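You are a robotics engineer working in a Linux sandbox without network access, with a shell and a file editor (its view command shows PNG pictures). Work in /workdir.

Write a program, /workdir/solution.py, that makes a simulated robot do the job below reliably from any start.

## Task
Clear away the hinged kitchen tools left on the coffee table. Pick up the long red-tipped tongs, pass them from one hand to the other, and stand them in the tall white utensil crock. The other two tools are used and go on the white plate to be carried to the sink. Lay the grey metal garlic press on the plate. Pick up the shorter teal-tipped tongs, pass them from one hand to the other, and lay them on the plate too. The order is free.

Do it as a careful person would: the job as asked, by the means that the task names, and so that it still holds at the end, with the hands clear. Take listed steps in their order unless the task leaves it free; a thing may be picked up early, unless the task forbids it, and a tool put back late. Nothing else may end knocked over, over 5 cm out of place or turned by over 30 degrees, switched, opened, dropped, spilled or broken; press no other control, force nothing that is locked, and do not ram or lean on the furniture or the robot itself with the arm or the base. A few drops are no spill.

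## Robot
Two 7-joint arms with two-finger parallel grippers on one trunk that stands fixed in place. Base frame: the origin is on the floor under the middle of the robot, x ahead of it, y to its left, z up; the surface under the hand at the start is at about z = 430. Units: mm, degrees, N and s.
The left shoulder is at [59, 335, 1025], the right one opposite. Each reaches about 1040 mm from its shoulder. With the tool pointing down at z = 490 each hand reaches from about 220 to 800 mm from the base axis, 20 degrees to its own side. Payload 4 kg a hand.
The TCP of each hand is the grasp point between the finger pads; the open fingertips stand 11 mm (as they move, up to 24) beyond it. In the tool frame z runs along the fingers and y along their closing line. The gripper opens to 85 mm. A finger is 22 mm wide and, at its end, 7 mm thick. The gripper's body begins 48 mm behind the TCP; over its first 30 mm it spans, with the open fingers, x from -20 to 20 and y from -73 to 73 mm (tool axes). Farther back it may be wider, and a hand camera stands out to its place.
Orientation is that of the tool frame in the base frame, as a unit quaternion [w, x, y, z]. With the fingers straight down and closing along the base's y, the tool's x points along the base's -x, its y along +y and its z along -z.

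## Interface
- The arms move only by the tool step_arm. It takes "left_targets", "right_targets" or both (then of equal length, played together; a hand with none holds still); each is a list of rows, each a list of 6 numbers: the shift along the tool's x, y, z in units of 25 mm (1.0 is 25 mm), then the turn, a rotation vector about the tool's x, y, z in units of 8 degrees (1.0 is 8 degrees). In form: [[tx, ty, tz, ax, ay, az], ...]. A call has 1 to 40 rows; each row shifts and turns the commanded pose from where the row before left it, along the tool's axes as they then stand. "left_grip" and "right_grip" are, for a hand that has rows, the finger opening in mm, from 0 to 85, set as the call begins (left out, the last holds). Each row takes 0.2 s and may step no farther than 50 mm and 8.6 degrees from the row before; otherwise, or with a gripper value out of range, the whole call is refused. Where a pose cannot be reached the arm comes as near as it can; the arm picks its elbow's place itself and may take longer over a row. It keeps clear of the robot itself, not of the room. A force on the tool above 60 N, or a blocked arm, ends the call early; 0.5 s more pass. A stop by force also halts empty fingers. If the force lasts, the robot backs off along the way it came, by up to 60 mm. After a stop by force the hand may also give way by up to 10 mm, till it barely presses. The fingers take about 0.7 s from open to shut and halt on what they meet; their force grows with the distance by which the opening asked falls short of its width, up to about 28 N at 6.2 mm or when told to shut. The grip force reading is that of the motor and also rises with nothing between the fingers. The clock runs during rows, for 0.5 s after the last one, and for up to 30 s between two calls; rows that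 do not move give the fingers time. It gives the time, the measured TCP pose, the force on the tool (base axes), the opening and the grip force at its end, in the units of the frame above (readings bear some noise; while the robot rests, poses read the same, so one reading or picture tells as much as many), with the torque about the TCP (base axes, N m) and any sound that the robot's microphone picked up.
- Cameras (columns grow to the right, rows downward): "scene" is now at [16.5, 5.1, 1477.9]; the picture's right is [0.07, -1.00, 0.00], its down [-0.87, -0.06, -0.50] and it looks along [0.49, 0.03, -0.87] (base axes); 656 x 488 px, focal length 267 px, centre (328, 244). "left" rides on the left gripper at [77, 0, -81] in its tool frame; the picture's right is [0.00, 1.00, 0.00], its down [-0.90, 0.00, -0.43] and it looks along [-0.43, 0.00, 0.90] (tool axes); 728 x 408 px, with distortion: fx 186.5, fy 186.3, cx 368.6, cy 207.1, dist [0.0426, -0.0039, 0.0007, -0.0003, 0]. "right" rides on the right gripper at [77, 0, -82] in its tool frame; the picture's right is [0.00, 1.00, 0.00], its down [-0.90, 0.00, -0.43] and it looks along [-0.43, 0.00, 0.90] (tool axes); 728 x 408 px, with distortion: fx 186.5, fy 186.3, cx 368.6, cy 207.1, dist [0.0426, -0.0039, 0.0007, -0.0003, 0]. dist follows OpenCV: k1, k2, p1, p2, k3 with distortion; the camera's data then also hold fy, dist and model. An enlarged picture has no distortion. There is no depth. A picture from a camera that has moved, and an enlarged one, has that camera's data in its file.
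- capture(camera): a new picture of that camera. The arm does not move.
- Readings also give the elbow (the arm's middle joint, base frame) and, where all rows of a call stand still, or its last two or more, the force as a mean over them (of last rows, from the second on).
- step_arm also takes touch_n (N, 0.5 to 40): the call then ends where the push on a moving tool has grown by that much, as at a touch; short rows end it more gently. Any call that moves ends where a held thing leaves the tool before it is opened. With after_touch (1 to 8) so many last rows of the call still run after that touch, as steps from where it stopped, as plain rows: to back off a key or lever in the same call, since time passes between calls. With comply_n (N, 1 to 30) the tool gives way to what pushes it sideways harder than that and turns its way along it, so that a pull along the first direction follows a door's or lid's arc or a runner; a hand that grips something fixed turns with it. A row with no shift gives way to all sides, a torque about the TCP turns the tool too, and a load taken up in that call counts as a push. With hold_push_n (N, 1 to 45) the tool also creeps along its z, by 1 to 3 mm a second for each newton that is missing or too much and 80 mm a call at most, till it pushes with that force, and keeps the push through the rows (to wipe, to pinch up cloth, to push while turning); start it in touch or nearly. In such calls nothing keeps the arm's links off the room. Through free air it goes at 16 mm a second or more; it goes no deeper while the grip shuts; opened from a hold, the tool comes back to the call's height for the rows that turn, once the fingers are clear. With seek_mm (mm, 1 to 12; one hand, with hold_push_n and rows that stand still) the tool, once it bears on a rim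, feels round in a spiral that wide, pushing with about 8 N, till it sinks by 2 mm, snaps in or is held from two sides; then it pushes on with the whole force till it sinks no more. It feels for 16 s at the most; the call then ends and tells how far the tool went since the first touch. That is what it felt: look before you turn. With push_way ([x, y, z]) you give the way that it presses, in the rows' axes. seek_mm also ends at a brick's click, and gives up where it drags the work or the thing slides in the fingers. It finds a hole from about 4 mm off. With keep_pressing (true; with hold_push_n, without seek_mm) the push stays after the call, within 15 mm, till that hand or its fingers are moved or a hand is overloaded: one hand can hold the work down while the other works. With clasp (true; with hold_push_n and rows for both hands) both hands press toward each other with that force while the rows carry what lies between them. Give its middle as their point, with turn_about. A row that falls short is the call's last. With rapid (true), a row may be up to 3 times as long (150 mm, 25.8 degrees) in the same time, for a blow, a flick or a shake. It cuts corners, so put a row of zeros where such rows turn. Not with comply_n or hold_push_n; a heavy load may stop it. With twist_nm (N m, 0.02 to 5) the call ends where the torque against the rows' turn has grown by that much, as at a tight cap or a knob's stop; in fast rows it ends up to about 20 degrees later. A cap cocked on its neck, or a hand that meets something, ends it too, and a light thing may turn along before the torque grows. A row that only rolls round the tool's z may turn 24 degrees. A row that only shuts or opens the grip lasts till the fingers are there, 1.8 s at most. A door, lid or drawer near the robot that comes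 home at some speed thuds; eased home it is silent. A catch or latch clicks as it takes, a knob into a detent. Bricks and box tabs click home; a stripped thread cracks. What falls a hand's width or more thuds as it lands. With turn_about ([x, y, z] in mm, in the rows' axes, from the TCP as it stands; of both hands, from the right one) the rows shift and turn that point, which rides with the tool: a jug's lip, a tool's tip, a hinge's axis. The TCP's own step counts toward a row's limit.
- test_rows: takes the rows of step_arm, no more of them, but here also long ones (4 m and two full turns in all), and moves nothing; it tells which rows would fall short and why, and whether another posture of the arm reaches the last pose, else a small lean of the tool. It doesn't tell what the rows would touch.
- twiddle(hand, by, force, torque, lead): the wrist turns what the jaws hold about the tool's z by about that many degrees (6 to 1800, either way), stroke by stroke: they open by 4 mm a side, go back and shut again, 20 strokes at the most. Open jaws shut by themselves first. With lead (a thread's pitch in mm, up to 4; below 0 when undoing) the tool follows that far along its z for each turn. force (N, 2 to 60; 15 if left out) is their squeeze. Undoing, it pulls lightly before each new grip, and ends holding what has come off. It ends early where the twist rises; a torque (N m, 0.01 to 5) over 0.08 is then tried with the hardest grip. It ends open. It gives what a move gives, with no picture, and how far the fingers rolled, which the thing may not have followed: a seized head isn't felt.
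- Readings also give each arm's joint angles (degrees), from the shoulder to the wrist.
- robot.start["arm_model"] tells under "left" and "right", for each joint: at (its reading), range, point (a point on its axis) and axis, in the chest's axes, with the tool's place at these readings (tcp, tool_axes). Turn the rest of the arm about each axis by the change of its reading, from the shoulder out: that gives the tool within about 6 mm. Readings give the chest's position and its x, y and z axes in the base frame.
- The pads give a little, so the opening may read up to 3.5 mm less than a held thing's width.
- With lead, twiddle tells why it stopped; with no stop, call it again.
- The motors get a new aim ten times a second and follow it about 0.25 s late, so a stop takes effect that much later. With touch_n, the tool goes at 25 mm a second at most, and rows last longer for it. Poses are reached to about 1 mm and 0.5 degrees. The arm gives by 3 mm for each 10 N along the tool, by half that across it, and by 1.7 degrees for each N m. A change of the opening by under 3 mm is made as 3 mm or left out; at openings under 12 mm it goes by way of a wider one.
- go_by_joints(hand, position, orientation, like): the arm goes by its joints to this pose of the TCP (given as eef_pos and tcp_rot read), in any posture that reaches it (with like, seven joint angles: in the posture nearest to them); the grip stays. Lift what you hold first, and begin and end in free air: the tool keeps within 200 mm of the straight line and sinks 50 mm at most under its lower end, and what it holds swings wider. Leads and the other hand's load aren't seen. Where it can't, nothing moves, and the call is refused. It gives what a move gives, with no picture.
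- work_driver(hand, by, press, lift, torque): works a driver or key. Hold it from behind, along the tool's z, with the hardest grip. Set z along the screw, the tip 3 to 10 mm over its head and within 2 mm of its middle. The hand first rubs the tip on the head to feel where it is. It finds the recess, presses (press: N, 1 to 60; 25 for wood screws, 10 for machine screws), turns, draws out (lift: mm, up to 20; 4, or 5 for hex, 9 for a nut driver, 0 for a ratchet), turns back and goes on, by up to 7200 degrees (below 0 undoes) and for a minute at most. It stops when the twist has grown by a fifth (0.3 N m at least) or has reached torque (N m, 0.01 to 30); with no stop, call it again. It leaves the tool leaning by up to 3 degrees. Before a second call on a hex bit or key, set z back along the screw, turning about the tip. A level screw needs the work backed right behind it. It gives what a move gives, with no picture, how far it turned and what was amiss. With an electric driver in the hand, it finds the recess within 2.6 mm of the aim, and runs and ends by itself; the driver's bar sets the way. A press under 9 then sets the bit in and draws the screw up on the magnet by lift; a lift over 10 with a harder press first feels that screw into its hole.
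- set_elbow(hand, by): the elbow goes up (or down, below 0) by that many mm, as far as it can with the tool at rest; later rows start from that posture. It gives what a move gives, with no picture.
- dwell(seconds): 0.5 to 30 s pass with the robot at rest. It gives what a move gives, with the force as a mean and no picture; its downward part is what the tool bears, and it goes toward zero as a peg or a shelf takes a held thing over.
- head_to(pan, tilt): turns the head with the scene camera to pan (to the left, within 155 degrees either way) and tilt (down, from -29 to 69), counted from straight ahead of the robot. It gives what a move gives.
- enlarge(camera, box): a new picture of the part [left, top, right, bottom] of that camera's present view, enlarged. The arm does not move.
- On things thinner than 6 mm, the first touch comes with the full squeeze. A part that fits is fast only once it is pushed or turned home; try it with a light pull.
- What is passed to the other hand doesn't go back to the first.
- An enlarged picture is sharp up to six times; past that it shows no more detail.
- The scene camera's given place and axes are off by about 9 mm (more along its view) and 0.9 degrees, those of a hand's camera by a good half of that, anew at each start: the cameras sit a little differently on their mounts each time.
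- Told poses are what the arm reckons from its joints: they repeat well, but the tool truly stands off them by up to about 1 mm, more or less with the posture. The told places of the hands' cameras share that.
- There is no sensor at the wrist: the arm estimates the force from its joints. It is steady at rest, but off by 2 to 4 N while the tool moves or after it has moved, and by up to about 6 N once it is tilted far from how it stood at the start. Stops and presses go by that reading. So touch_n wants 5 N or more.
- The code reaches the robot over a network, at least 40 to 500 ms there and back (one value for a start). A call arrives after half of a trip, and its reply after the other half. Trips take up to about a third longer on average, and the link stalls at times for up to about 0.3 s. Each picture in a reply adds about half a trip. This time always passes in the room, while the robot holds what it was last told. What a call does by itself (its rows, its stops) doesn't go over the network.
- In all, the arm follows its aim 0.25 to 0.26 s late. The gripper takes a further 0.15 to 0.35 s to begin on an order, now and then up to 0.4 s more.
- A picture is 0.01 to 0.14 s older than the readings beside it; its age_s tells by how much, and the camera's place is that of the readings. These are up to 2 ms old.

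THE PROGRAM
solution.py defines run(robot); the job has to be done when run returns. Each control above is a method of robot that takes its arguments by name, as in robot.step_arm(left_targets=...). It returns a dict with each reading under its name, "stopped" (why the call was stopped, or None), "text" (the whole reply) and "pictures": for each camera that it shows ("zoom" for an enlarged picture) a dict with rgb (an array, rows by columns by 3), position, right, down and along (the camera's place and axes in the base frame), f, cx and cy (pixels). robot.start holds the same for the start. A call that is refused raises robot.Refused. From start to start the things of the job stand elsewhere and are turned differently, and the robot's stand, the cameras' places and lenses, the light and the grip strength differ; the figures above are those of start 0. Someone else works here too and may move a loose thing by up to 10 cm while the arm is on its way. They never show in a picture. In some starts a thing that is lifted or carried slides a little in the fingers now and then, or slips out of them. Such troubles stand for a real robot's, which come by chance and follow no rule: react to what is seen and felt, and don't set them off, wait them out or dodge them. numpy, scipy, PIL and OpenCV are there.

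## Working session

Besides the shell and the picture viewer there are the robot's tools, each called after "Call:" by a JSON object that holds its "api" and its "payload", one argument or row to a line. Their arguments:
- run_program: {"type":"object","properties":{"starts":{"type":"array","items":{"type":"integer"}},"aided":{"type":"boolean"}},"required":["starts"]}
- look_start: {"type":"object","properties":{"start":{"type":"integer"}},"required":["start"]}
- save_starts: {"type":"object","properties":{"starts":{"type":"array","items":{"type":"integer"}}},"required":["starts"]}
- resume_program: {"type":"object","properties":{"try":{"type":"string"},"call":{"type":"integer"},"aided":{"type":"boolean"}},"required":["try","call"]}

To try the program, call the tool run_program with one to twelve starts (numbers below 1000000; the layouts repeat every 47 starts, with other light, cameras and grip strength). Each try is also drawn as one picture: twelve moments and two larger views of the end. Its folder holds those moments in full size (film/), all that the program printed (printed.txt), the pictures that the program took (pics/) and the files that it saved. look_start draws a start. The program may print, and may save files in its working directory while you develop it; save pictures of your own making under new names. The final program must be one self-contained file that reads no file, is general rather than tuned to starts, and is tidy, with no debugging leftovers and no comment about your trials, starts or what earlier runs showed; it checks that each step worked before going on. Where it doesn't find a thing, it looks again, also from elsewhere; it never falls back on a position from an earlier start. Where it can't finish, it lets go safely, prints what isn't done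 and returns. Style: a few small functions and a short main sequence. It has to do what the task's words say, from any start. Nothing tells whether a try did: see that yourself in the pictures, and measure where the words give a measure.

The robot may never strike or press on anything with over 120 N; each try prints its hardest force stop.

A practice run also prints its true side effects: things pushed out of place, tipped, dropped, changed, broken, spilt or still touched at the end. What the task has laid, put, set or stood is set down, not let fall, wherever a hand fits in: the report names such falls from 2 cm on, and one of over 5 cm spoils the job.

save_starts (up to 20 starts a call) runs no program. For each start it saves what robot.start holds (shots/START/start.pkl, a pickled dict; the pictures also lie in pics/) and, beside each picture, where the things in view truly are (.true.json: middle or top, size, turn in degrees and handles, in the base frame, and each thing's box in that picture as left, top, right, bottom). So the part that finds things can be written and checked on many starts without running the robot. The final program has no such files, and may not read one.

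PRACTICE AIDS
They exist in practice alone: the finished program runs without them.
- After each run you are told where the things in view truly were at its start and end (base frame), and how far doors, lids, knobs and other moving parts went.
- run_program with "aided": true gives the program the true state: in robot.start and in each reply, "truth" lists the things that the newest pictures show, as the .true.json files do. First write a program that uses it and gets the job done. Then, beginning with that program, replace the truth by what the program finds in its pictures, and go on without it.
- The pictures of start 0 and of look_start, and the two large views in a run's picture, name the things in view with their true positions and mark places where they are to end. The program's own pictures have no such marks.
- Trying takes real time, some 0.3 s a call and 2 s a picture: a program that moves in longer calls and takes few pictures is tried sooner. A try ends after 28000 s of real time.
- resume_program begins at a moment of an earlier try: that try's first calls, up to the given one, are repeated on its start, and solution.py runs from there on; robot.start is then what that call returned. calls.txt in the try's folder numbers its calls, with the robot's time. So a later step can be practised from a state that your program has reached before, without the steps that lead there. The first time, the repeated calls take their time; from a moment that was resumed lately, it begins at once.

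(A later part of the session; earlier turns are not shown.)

View /workdir/dev/m.png

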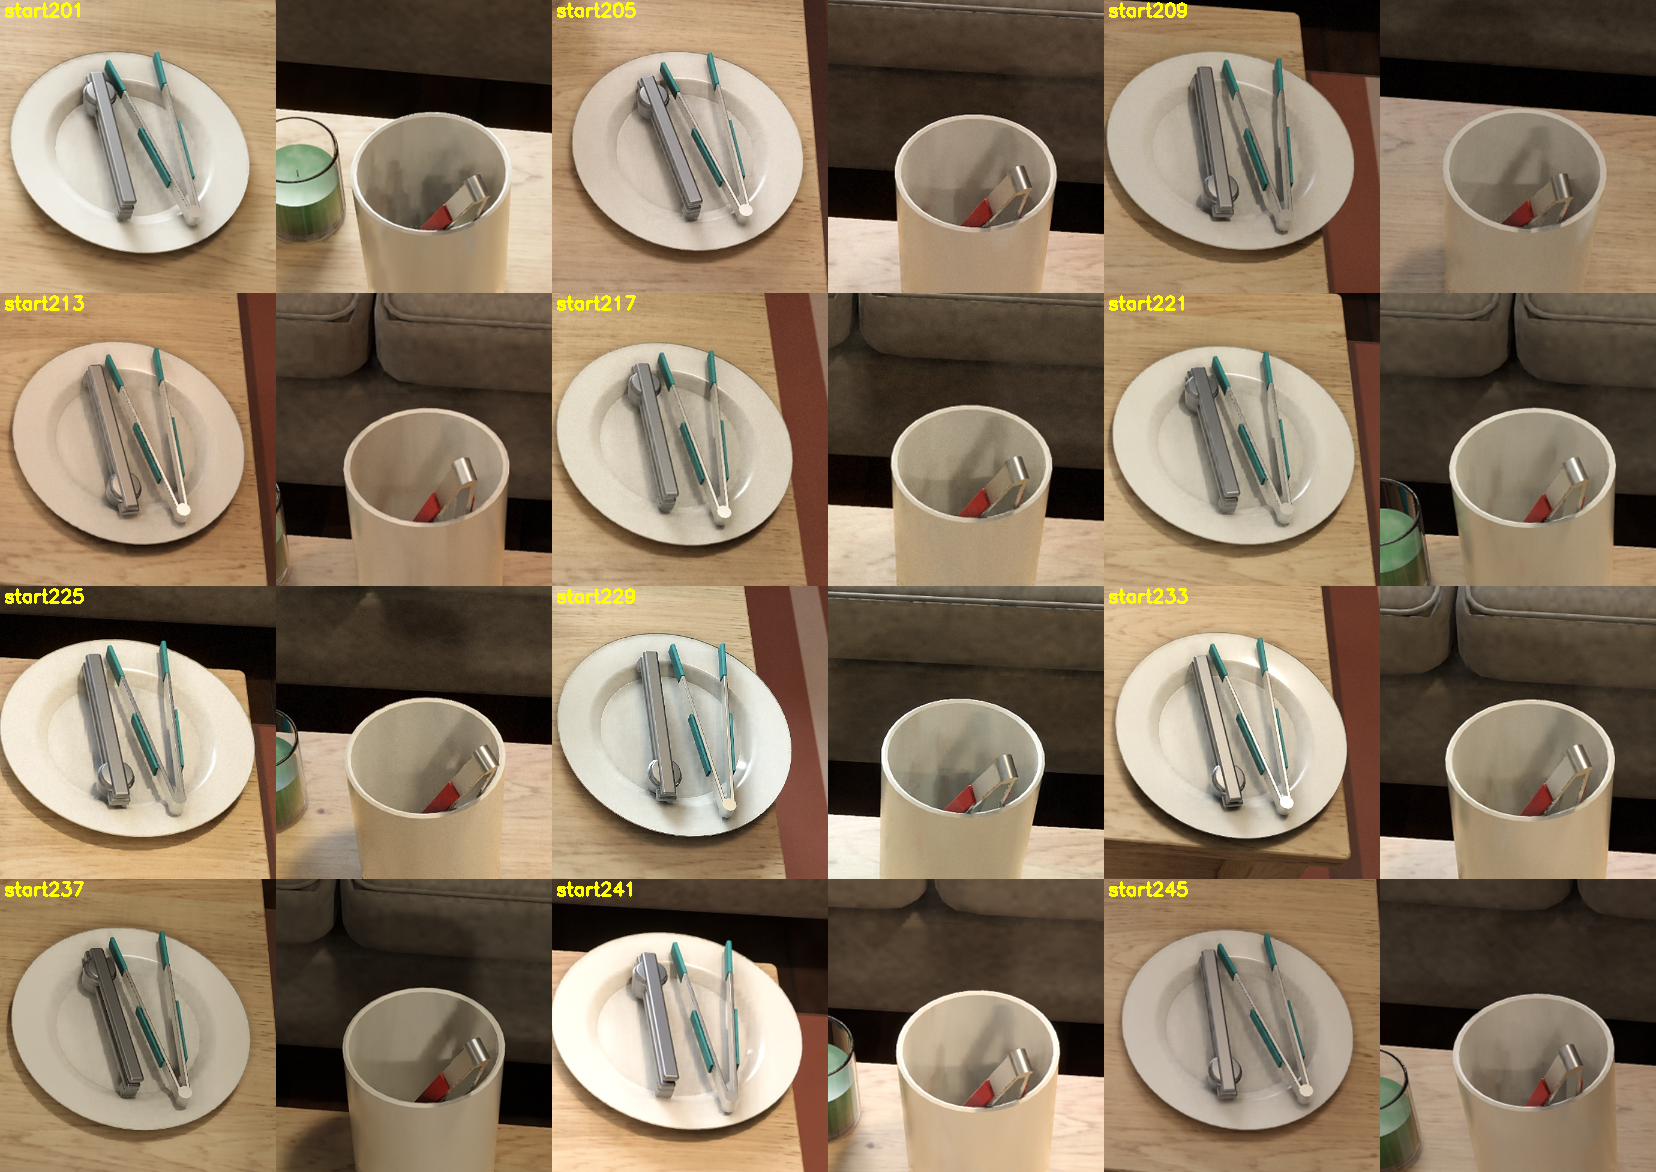

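View /workdir/runs/020_start241/film.png

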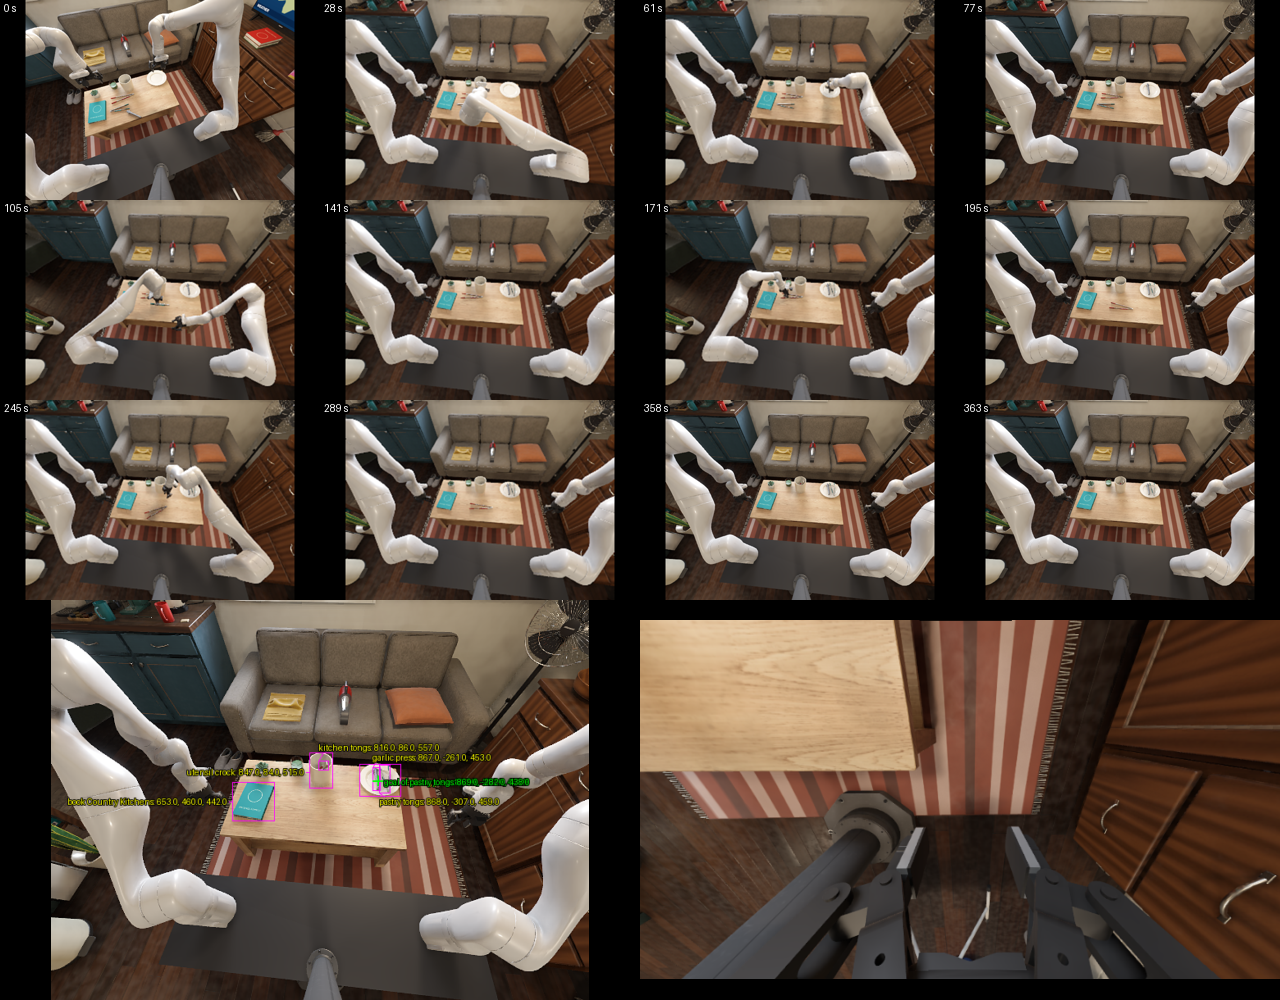

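```bash
cd /workdir && cat src/[a-e]_*.py | diff - solution.py && echo same && wc -l solution.py && grep -nE "open\(|truth|pickle|imwrite|\.save\(|debug" solution.py | head; python3 -m py_compile solution.py && echo ok
```

```text
same
881 solution.py
ok
```

Call:
{"api": "run_program", "payload": {
  "starts": [302,306,310,314,318,322,326,330,334,338,342,346]
}}

```text
start 302: the program ran to its end; ended at 260 s after 136 calls; force stops 0; side effects: none; picture: runs/021_start302/film.png
truly, at the start (base frame, mm): kitchen tongs middle [665.0, 265.0, 439.0], turned -177.0 degrees; utensil crock middle [911.0, 33.0, 515.0], turned 120.0 degrees; garlic press middle [489.0, 110.0, 437.0], turned 115.0 degrees; serving plate middle [560.0, -147.0, 442.0], turned 127.0 degrees; pastry tongs middle [496.0, 290.0, 439.0], turned -44.0 degrees; succulent middle [772.0, 550.0, 482.0], turned 0.0 degrees; book Country Kitchens middle [562.0, 560.0, 442.0], turned 84.0 degrees; kitchen tongs arm middle [630.0, 262.0, 439.0], turned to -0.0 degrees (shut 0.0, open 14.0); garlic press lever middle [504.0, 118.0, 453.0], turned to -0.0 degrees (shut 0.0, open 150.0); jar candle middle [822.0, 340.0, 475.0], turned 0.0 degrees; pastry tongs arm middle [517.0, 272.0, 439.0], turned to -0.0 degrees (shut 0.0, open 14.0)
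truly, at the end (base frame, mm): kitchen tongs middle [893.0, 8.0, 558.0], turned 116.0 degrees; utensil crock middle [911.0, 33.0, 515.0], turned 120.0 degrees; garlic press middle [559.0, -129.0, 451.0], turned 109.0 degrees; serving plate middle [560.0, -147.0, 442.0], turned 127.0 degrees; pastry tongs middle [566.0, -163.0, 459.0], turned -70.0 degrees; book Country Kitchens middle [562.0, 560.0, 442.0], turned 84.0 degrees; succulent middle [772.0, 550.0, 482.0], turned 0.0 degrees; pastry tongs arm middle [577.0, -189.0, 460.0], turned to -0.0 degrees (shut 0.0, open 14.0)
truly, parts that move: kitchen tongs arm turns from 0 (shut) to 14 (open) degrees: -0 at the start, -0 to 13.5 on the way, -0 at the end; garlic press lever turns from 0 (shut) to 150 (open) degrees: -0 at the start, -0 to -0 on the way, -0 at the end; pastry tongs arm turns from 0 (shut) to 14 (open) degrees: -0 at the start, -0 to 13.5 on the way, -0 at the end
All three tools are cleared away.

start 306: the program ran to its end; ended at 378 s after 214 calls; force stops 0; side effects: none; picture: runs/021_start306/film.png
truly, at the start (base frame, mm): kitchen tongs middle [629.0, 201.0, 439.0], turned -169.0 degrees; utensil crock middle [896.0, -30.0, 515.0], turned 92.0 degrees; garlic press middle [486.0, 25.0, 442.0], turned -127.0 degrees; serving plate middle [601.0, -225.0, 442.0], turned 82.0 degrees; pastry tongs middle [469.0, 230.0, 439.0], turned -14.0 degrees
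truly, at the end (base frame, mm): kitchen tongs middle [876.0, -51.0, 557.0], turned 109.0 degrees; utensil crock middle [896.0, -30.0, 515.0], turned 92.0 degrees; garlic press middle [615.0, -182.0, 455.0], turned -79.0 degrees; serving plate middle [601.0, -225.0, 442.0], turned 82.0 degrees; pastry tongs middle [602.0, -241.0, 459.0], turned -79.0 degrees; book Country Kitchens middle [551.0, 510.0, 442.0], turned 84.0 degrees; pastry tongs arm middle [610.0, -268.0, 460.0], turned to -0.0 degrees (shut 0.0, open 14.0); succulent middle [761.0, 500.0, 482.0], turned 0.0 degrees; garlic press lever middle [596.0, -187.0, 467.0], turned to -0.0 degrees (shut 0.0, open 150.0)
truly, parts that move: pastry tongs arm turns from 0 (shut) to 14 (open) degrees: -0 at the start, -0 to 13.5 on the way, -0 at the end; kitchen tongs arm turns from 0 (shut) to 14 (open) degrees: -0 at the start, -0 to 13.5 on the way, -0 at the end; garlic press lever turns from 0 (shut) to 150 (open) degrees: -0 at the start, -0 to 0.1 on the way, -0 at the end
the garlic press slipped out of the right hand
the garlic press does not stay in place
the garlic press does not stay in place
the garlic press does not stay in place
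All three tools are cleared away.

start 310: the program ran to its end; ended at 236 s after 135 calls; force stops 0; side effects: none; picture: runs/021_start310/film.png
truly, at the start (base frame, mm): kitchen tongs middle [633.0, 254.0, 439.0], turned -28.0 degrees; utensil crock middle [814.0, 94.0, 515.0], turned -110.0 degrees; garlic press middle [630.0, 17.0, 442.0], turned -49.0 degrees; serving plate middle [541.0, -223.0, 442.0], turned -108.0 degrees; pastry tongs middle [471.0, 175.0, 439.0], turned -157.0 degrees
truly, at the end (base frame, mm): kitchen tongs middle [796.0, 70.0, 558.0], turned 121.0 degrees; utensil crock middle [814.0, 94.0, 515.0], turned -110.0 degrees; garlic press middle [535.0, -201.0, 452.0], turned -78.0 degrees; serving plate middle [541.0, -223.0, 442.0], turned -109.0 degrees; pastry tongs middle [539.0, -247.0, 459.0], turned -76.0 degrees; book Country Kitchens middle [584.0, 510.0, 442.0], turned 84.0 degrees; pastry tongs arm middle [547.0, -274.0, 461.0], turned to -0.0 degrees (shut 0.0, open 14.0); garlic press lever middle [516.0, -206.0, 465.0], turned to -0.0 degrees (shut 0.0, open 150.0); succulent middle [794.0, 500.0, 482.0], turned 0.0 degrees
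truly, parts that move: kitchen tongs arm turns from 0 (shut) to 14 (open) degrees: -0 at the start, -0 to 13.5 on the way, -0 at the end; pastry tongs arm turns from 0 (shut) to 14 (open) degrees: -0 at the start, -0 to 13.5 on the way, -0 at the end; garlic press lever turns from 0 (shut) to 150 (open) degrees: -0 at the start, -0 to -0 on the way, -0 at the end
All three tools are cleared away.

start 314: the program ran to its end; ended at 479 s after 264 calls; force stops 0; side effects: none; picture: runs/021_start314/film.png
truly, at the start (base frame, mm): kitchen tongs middle [794.0, 117.0, 439.0], turned -5.0 degrees; utensil crock middle [913.0, -213.0, 515.0], turned -174.0 degrees; garlic press middle [650.0, -111.0, 442.0], turned -91.0 degrees; serving plate middle [700.0, -295.0, 442.0], turned 0.0 degrees; pastry tongs middle [604.0, 57.0, 439.0], turned -15.0 degrees; pastry tongs arm middle [632.0, 52.0, 439.0], turned to -0.0 degrees (shut 0.0, open 14.0); garlic press lever middle [632.0, -111.0, 457.0], turned to -0.0 degrees (shut 0.0, open 150.0)
truly, at the end (base frame, mm): kitchen tongs middle [888.0, -229.0, 557.0], turned 94.0 degrees; utensil crock middle [913.0, -213.0, 515.0], turned -174.0 degrees; garlic press middle [702.0, -272.0, 453.0], turned -87.0 degrees; serving plate middle [700.0, -295.0, 442.0], turned 0.0 degrees; pastry tongs middle [701.0, -311.0, 459.0], turned -86.0 degrees; book Country Kitchens middle [640.0, 395.0, 442.0], turned 84.0 degrees; pastry tongs arm middle [705.0, -339.0, 460.0], turned to -0.0 degrees (shut 0.0, open 14.0); garlic press lever middle [683.0, -274.0, 466.0], turned to -0.0 degrees (shut 0.0, open 150.0)
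truly, parts that move: pastry tongs arm turns from 0 (shut) to 14 (open) degrees: -0 at the start, -0 to 13.5 on the way, -0 at the end; garlic press lever turns from 0 (shut) to 150 (open) degrees: -0 at the start, -0 to -0 on the way, -0 at the end; kitchen tongs arm turns from 0 (shut) to 14 (open) degrees: -0 at the start, -0 to 13.5 on the way, -0 at the end
the garlic press slipped out of the right hand
the red tongs slipped out of the left hand
the red tongs slipped out of the left hand
the red tongs slipped out of the left hand
the red tongs slipped out of the right hand
All three tools are cleared away.

start 318: the program ran to its end; ended at 286 s after 168 calls; force stops 0; side effects: none; picture: runs/021_start318/film.png
truly, at the start (base frame, mm): kitchen tongs middle [667.0, 191.0, 439.0], turned -164.0 degrees; utensil crock middle [866.0, 93.0, 515.0], turned -11.0 degrees; garlic press middle [542.0, -11.0, 442.0], turned -106.0 degrees; serving plate middle [704.0, -203.0, 442.0], turned -92.0 degrees; pastry tongs middle [483.0, 222.0, 439.0], turned -19.0 degrees; garlic press lever middle [525.0, -6.0, 457.0], turned to -0.0 degrees (shut 0.0, open 150.0)
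truly, at the end (base frame, mm): kitchen tongs middle [853.0, 66.0, 557.0], turned 126.0 degrees; utensil crock middle [866.0, 93.0, 515.0], turned -11.0 degrees; garlic press middle [542.0, -11.0, 442.0], turned -106.0 degrees; serving plate middle [704.0, -203.0, 442.0], turned -92.0 degrees; pastry tongs middle [709.0, -220.0, 459.0], turned -78.0 degrees; book Country Kitchens middle [590.0, 465.0, 442.0], turned 84.0 degrees; succulent middle [800.0, 455.0, 482.0], turned 0.0 degrees
truly, parts that move: garlic press lever turns from 0 (shut) to 150 (open) degrees: -0 at the start, -0 to -0 on the way, -0 at the end; pastry tongs arm turns from 0 (shut) to 14 (open) degrees: -0 at the start, -0 to 13.5 on the way, -0 at the end; kitchen tongs arm turns from 0 (shut) to 14 (open) degrees: -0 at the start, -0 to 13.5 on the way, -0 at the end
the garlic press does not stay in place
the garlic press does not stay in place
the garlic press does not stay in place
All three tools are cleared away.

start 322: the program ran to its end; ended at 231 s after 139 calls; force stops 0; side effects: none; picture: runs/021_start322/film.png
truly, at the start (base frame, mm): kitchen tongs middle [774.0, 162.0, 439.0], turned 91.0 degrees; utensil crock middle [939.0, -72.0, 515.0], turned 157.0 degrees; garlic press middle [708.0, 22.0, 442.0], turned 152.0 degrees; serving plate middle [676.0, -208.0, 442.0], turned 89.0 degrees; pastry tongs middle [550.0, 65.0, 439.0], turned 158.0 degrees
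truly, at the end (base frame, mm): kitchen tongs middle [920.0, -96.0, 557.0], turned 114.0 degrees; utensil crock middle [939.0, -72.0, 515.0], turned 157.0 degrees; garlic press middle [670.0, -187.0, 453.0], turned 101.0 degrees; serving plate middle [676.0, -208.0, 442.0], turned 89.0 degrees; pastry tongs middle [682.0, -224.0, 459.0], turned -78.0 degrees; book Country Kitchens middle [640.0, 462.0, 442.0], turned 84.0 degrees; pastry tongs arm middle [690.0, -251.0, 460.0], turned to -0.0 degrees (shut 0.0, open 14.0)
truly, parts that move: garlic press lever turns from 0 (shut) to 150 (open) degrees: -0 at the start, -0 to -0 on the way, -0 at the end; pastry tongs arm turns from 0 (shut) to 14 (open) degrees: -0 at the start, -0 to 13.5 on the way, -0 at the end; kitchen tongs arm turns from 0 (shut) to 14 (open) degrees: -0 at the start, -0 to 13.5 on the way, -0 at the end
All three tools are cleared away.

start 326: the program ran to its end; ended at 228 s after 135 calls; force stops 0; side effects: none; picture: runs/021_start326/film.png
truly, at the start (base frame, mm): kitchen tongs middle [707.0, 229.0, 439.0], turned 0.0 degrees; utensil crock middle [873.0, -134.0, 515.0], turned 77.0 degrees; garlic press middle [509.0, 50.0, 442.0], turned -144.0 degrees; serving plate middle [650.0, -208.0, 442.0], turned 0.0 degrees; pastry tongs middle [546.0, 247.0, 439.0], turned -159.0 degrees
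truly, at the end (base frame, mm): kitchen tongs middle [853.0, -156.0, 557.0], turned 110.0 degrees; utensil crock middle [873.0, -134.0, 515.0], turned 77.0 degrees; garlic press middle [643.0, -191.0, 451.0], turned -78.0 degrees; serving plate middle [651.0, -207.0, 442.0], turned 0.0 degrees; pastry tongs middle [656.0, -233.0, 459.0], turned -78.0 degrees; book Country Kitchens middle [590.0, 482.0, 442.0], turned 84.0 degrees; pastry tongs arm middle [664.0, -260.0, 461.0], turned to -0.0 degrees (shut 0.0, open 14.0); succulent middle [800.0, 472.0, 482.0], turned 0.0 degrees; garlic press lever middle [624.0, -196.0, 465.0], turned to -0.0 degrees (shut 0.0, open 150.0)
truly, parts that move: pastry tongs arm turns from 0 (shut) to 14 (open) degrees: -0 at the start, -0 to 13.5 on the way, -0 at the end; garlic press lever turns from 0 (shut) to 150 (open) degrees: -0 at the start, -0 to 0.1 on the way, -0 at the end; kitchen tongs arm turns from 0 (shut) to 14 (open) degrees: -0 at the start, -0 to 13.5 on the way, -0 at the end
All three tools are cleared away.

start 330: the program ran to its end; ended at 225 s after 133 calls; force stops 0; side effects: none; picture: runs/021_start330/film.png
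truly, at the start (base frame, mm): kitchen tongs middle [629.0, 226.0, 439.0], turned -172.0 degrees; utensil crock middle [914.0, 154.0, 515.0], turned 10.0 degrees; garlic press middle [611.0, 51.0, 442.0], turned 90.0 degrees; serving plate middle [699.0, -190.0, 442.0], turned -31.0 degrees; pastry tongs middle [729.0, 322.0, 439.0], turned 177.0 degrees
truly, at the end (base frame, mm): kitchen tongs middle [898.0, 129.0, 557.0], turned 121.0 degrees; utensil crock middle [914.0, 154.0, 515.0], turned 10.0 degrees; garlic press middle [703.0, -169.0, 453.0], turned 103.0 degrees; serving plate middle [699.0, -190.0, 442.0], turned -31.0 degrees; pastry tongs middle [699.0, -206.0, 459.0], turned -77.0 degrees; book Country Kitchens middle [590.0, 551.0, 442.0], turned 84.0 degrees; succulent middle [800.0, 541.0, 482.0], turned 0.0 degrees
truly, parts that move: pastry tongs arm turns from 0 (shut) to 14 (open) degrees: -0 at the start, -0 to 13.5 on the way, -0 at the end; kitchen tongs arm turns from 0 (shut) to 14 (open) degrees: -0 at the start, -0 to 13.5 on the way, -0 at the end; garlic press lever turns from 0 (shut) to 150 (open) degrees: -0 at the start, -0 to -0 on the way, -0 at the end
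All three tools are cleared away.

start 334: the program ran to its end; ended at 232 s after 135 calls; force stops 0; side effects: none; picture: runs/021_start334/film.png
truly, at the start (base frame, mm): kitchen tongs middle [670.0, 152.0, 439.0], turned -11.0 degrees; utensil crock middle [922.0, 103.0, 515.0], turned 11.0 degrees; garlic press middle [573.0, -58.0, 442.0], turned -79.0 degrees; serving plate middle [842.0, -234.0, 442.0], turned 6.0 degrees; pastry tongs middle [520.0, 124.0, 439.0], turned 130.0 degrees; garlic press lever middle [555.0, -62.0, 457.0], turned to -0.0 degrees (shut 0.0, open 150.0)
truly, at the end (base frame, mm): kitchen tongs middle [905.0, 77.0, 557.0], turned 115.0 degrees; utensil crock middle [922.0, 103.0, 515.0], turned 11.0 degrees; garlic press middle [837.0, -216.0, 451.0], turned -83.0 degrees; serving plate middle [843.0, -233.0, 442.0], turned 5.0 degrees; pastry tongs middle [844.0, -259.0, 459.0], turned -83.0 degrees; book Country Kitchens middle [645.0, 460.0, 442.0], turned 84.0 degrees
truly, parts that move: garlic press lever turns from 0 (shut) to 150 (open) degrees: -0 at the start, -0 to -0 on the way, -0 at the end; kitchen tongs arm turns from 0 (shut) to 14 (open) degrees: -0 at the start, -0 to 13.5 on the way, -0 at the end; pastry tongs arm turns from 0 (shut) to 14 (open) degrees: -0 at the start, -0 to 13.5 on the way, -0 at the end
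All three tools are cleared away.

start 338: the program ran to its end; ended at 272 s after 136 calls; force stops 0; side effects: none; picture: runs/021_start338/film.png
truly, at the start (base frame, mm): kitchen tongs middle [672.0, 300.0, 439.0], turned 86.0 degrees; utensil crock middle [929.0, 94.0, 515.0], turned 2.0 degrees; garlic press middle [710.0, 112.0, 442.0], turned 142.0 degrees; serving plate middle [688.0, -168.0, 442.0], turned -83.0 degrees; pastry tongs middle [533.0, 132.0, 439.0], turned -137.0 degrees; book Country Kitchens middle [652.0, 510.0, 442.0], turned 84.0 degrees; kitchen tongs arm middle [673.0, 335.0, 439.0], turned to -0.0 degrees (shut 0.0, open 14.0); succulent middle [862.0, 500.0, 482.0], turned 0.0 degrees
truly, at the end (base frame, mm): kitchen tongs middle [908.0, 73.0, 557.0], turned 109.0 degrees; utensil crock middle [929.0, 94.0, 515.0], turned 2.0 degrees; garlic press middle [683.0, -148.0, 452.0], turned 104.0 degrees; serving plate middle [688.0, -168.0, 442.0], turned -83.0 degrees; pastry tongs middle [692.0, -186.0, 459.0], turned -75.0 degrees; book Country Kitchens middle [652.0, 510.0, 442.0], turned 84.0 degrees
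truly, parts that move: kitchen tongs arm turns from 0 (shut) to 14 (open) degrees: -0 at the start, -0 to 13.5 on the way, -0 at the end; garlic press lever turns from 0 (shut) to 150 (open) degrees: -0 at the start, -0 to -0 on the way, -0 at the end; pastry tongs arm turns from 0 (shut) to 14 (open) degrees: -0 at the start, -0 to 13.5 on the way, -0 at the end
All three tools are cleared away.

start 342: the program ran to its end; ended at 319 s after 183 calls; force stops 0; side effects: serving plate was pushed out of place; picture: runs/021_start342/film.png
truly, at the start (base frame, mm): kitchen tongs middle [565.0, 292.0, 439.0], turned 81.0 degrees; utensil crock middle [770.0, 143.0, 515.0], turned 109.0 degrees; garlic press middle [611.0, 2.0, 442.0], turned 90.0 degrees; serving plate middle [702.0, -218.0, 442.0], turned -128.0 degrees; pastry tongs middle [504.0, 138.0, 439.0], turned 85.0 degrees; pastry tongs arm middle [505.0, 166.0, 438.0], turned to -0.0 degrees (shut 0.0, open 14.0); garlic press lever middle [629.0, 2.0, 457.0], turned to -0.0 degrees (shut 0.0, open 150.0); kitchen tongs arm middle [569.0, 328.0, 439.0], turned to -0.0 degrees (shut 0.0, open 14.0)
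truly, at the end (base frame, mm): kitchen tongs middle [757.0, 116.0, 557.0], turned 126.0 degrees; utensil crock middle [770.0, 143.0, 515.0], turned 109.0 degrees; garlic press middle [810.0, -273.0, 456.0], turned 104.0 degrees; serving plate middle [855.0, -297.0, 442.0], turned -85.0 degrees; pastry tongs middle [858.0, -314.0, 459.0], turned -67.0 degrees; book Country Kitchens middle [590.0, 502.0, 442.0], turned 84.0 degrees; succulent middle [800.0, 492.0, 482.0], turned 0.0 degrees
truly, parts that move: pastry tongs arm turns from 0 (shut) to 14 (open) degrees: -0 at the start, -0 to 13.5 on the way, -0 at the end; garlic press lever turns from 0 (shut) to 150 (open) degrees: -0 at the start, -0 to 27.5 on the way, -0 at the end; kitchen tongs arm turns from 0 (shut) to 14 (open) degrees: -0 at the start, -0 to 13.5 on the way, -0 at the end
the garlic press slipped out of the right hand
the garlic press slipped out of the right hand
All three tools are cleared away.

start 346: the program ran to its end; ended at 224 s after 135 calls; force stops 0; side effects: none; picture: runs/021_start346/film.png
truly, at the start (base frame, mm): kitchen tongs middle [658.0, 198.0, 439.0], turned 6.0 degrees; utensil crock middle [882.0, 33.0, 515.0], turned -100.0 degrees; garlic press middle [497.0, 91.0, 437.0], turned 89.0 degrees; serving plate middle [639.0, -154.0, 442.0], turned 98.0 degrees; pastry tongs middle [477.0, 295.0, 439.0], turned -176.0 degrees; kitchen tongs arm middle [693.0, 203.0, 439.0], turned to -0.0 degrees (shut 0.0, open 14.0); jar candle middle [797.0, 340.0, 475.0], turned 0.0 degrees; pastry tongs arm middle [449.0, 291.0, 439.0], turned to -0.0 degrees (shut 0.0, open 14.0); garlic press lever middle [514.0, 91.0, 453.0], turned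 to -0.0 degrees (shut 0.0, open 150.0)
truly, at the end (base frame, mm): kitchen tongs middle [868.0, 7.0, 557.0], turned 122.0 degrees; utensil crock middle [882.0, 33.0, 515.0], turned -100.0 degrees; garlic press middle [632.0, -137.0, 453.0], turned 107.0 degrees; serving plate middle [639.0, -154.0, 442.0], turned 98.0 degrees; pastry tongs middle [641.0, -172.0, 459.0], turned -73.0 degrees; book Country Kitchens middle [537.0, 560.0, 442.0], turned 84.0 degrees; succulent middle [747.0, 550.0, 482.0], turned 0.0 degrees
truly, parts that move: kitchen tongs arm turns from 0 (shut) to 14 (open) degrees: -0 at the start, -0 to 13.5 on the way, -0 at the end; pastry tongs arm turns from 0 (shut) to 14 (open) degrees: -0 at the start, -0 to 13.5 on the way, -0 at the end; garlic press lever turns from 0 (shut) to 150 (open) degrees: -0 at the start, -0 to -0 on the way, -0 at the end
All three tools are cleared away.
```

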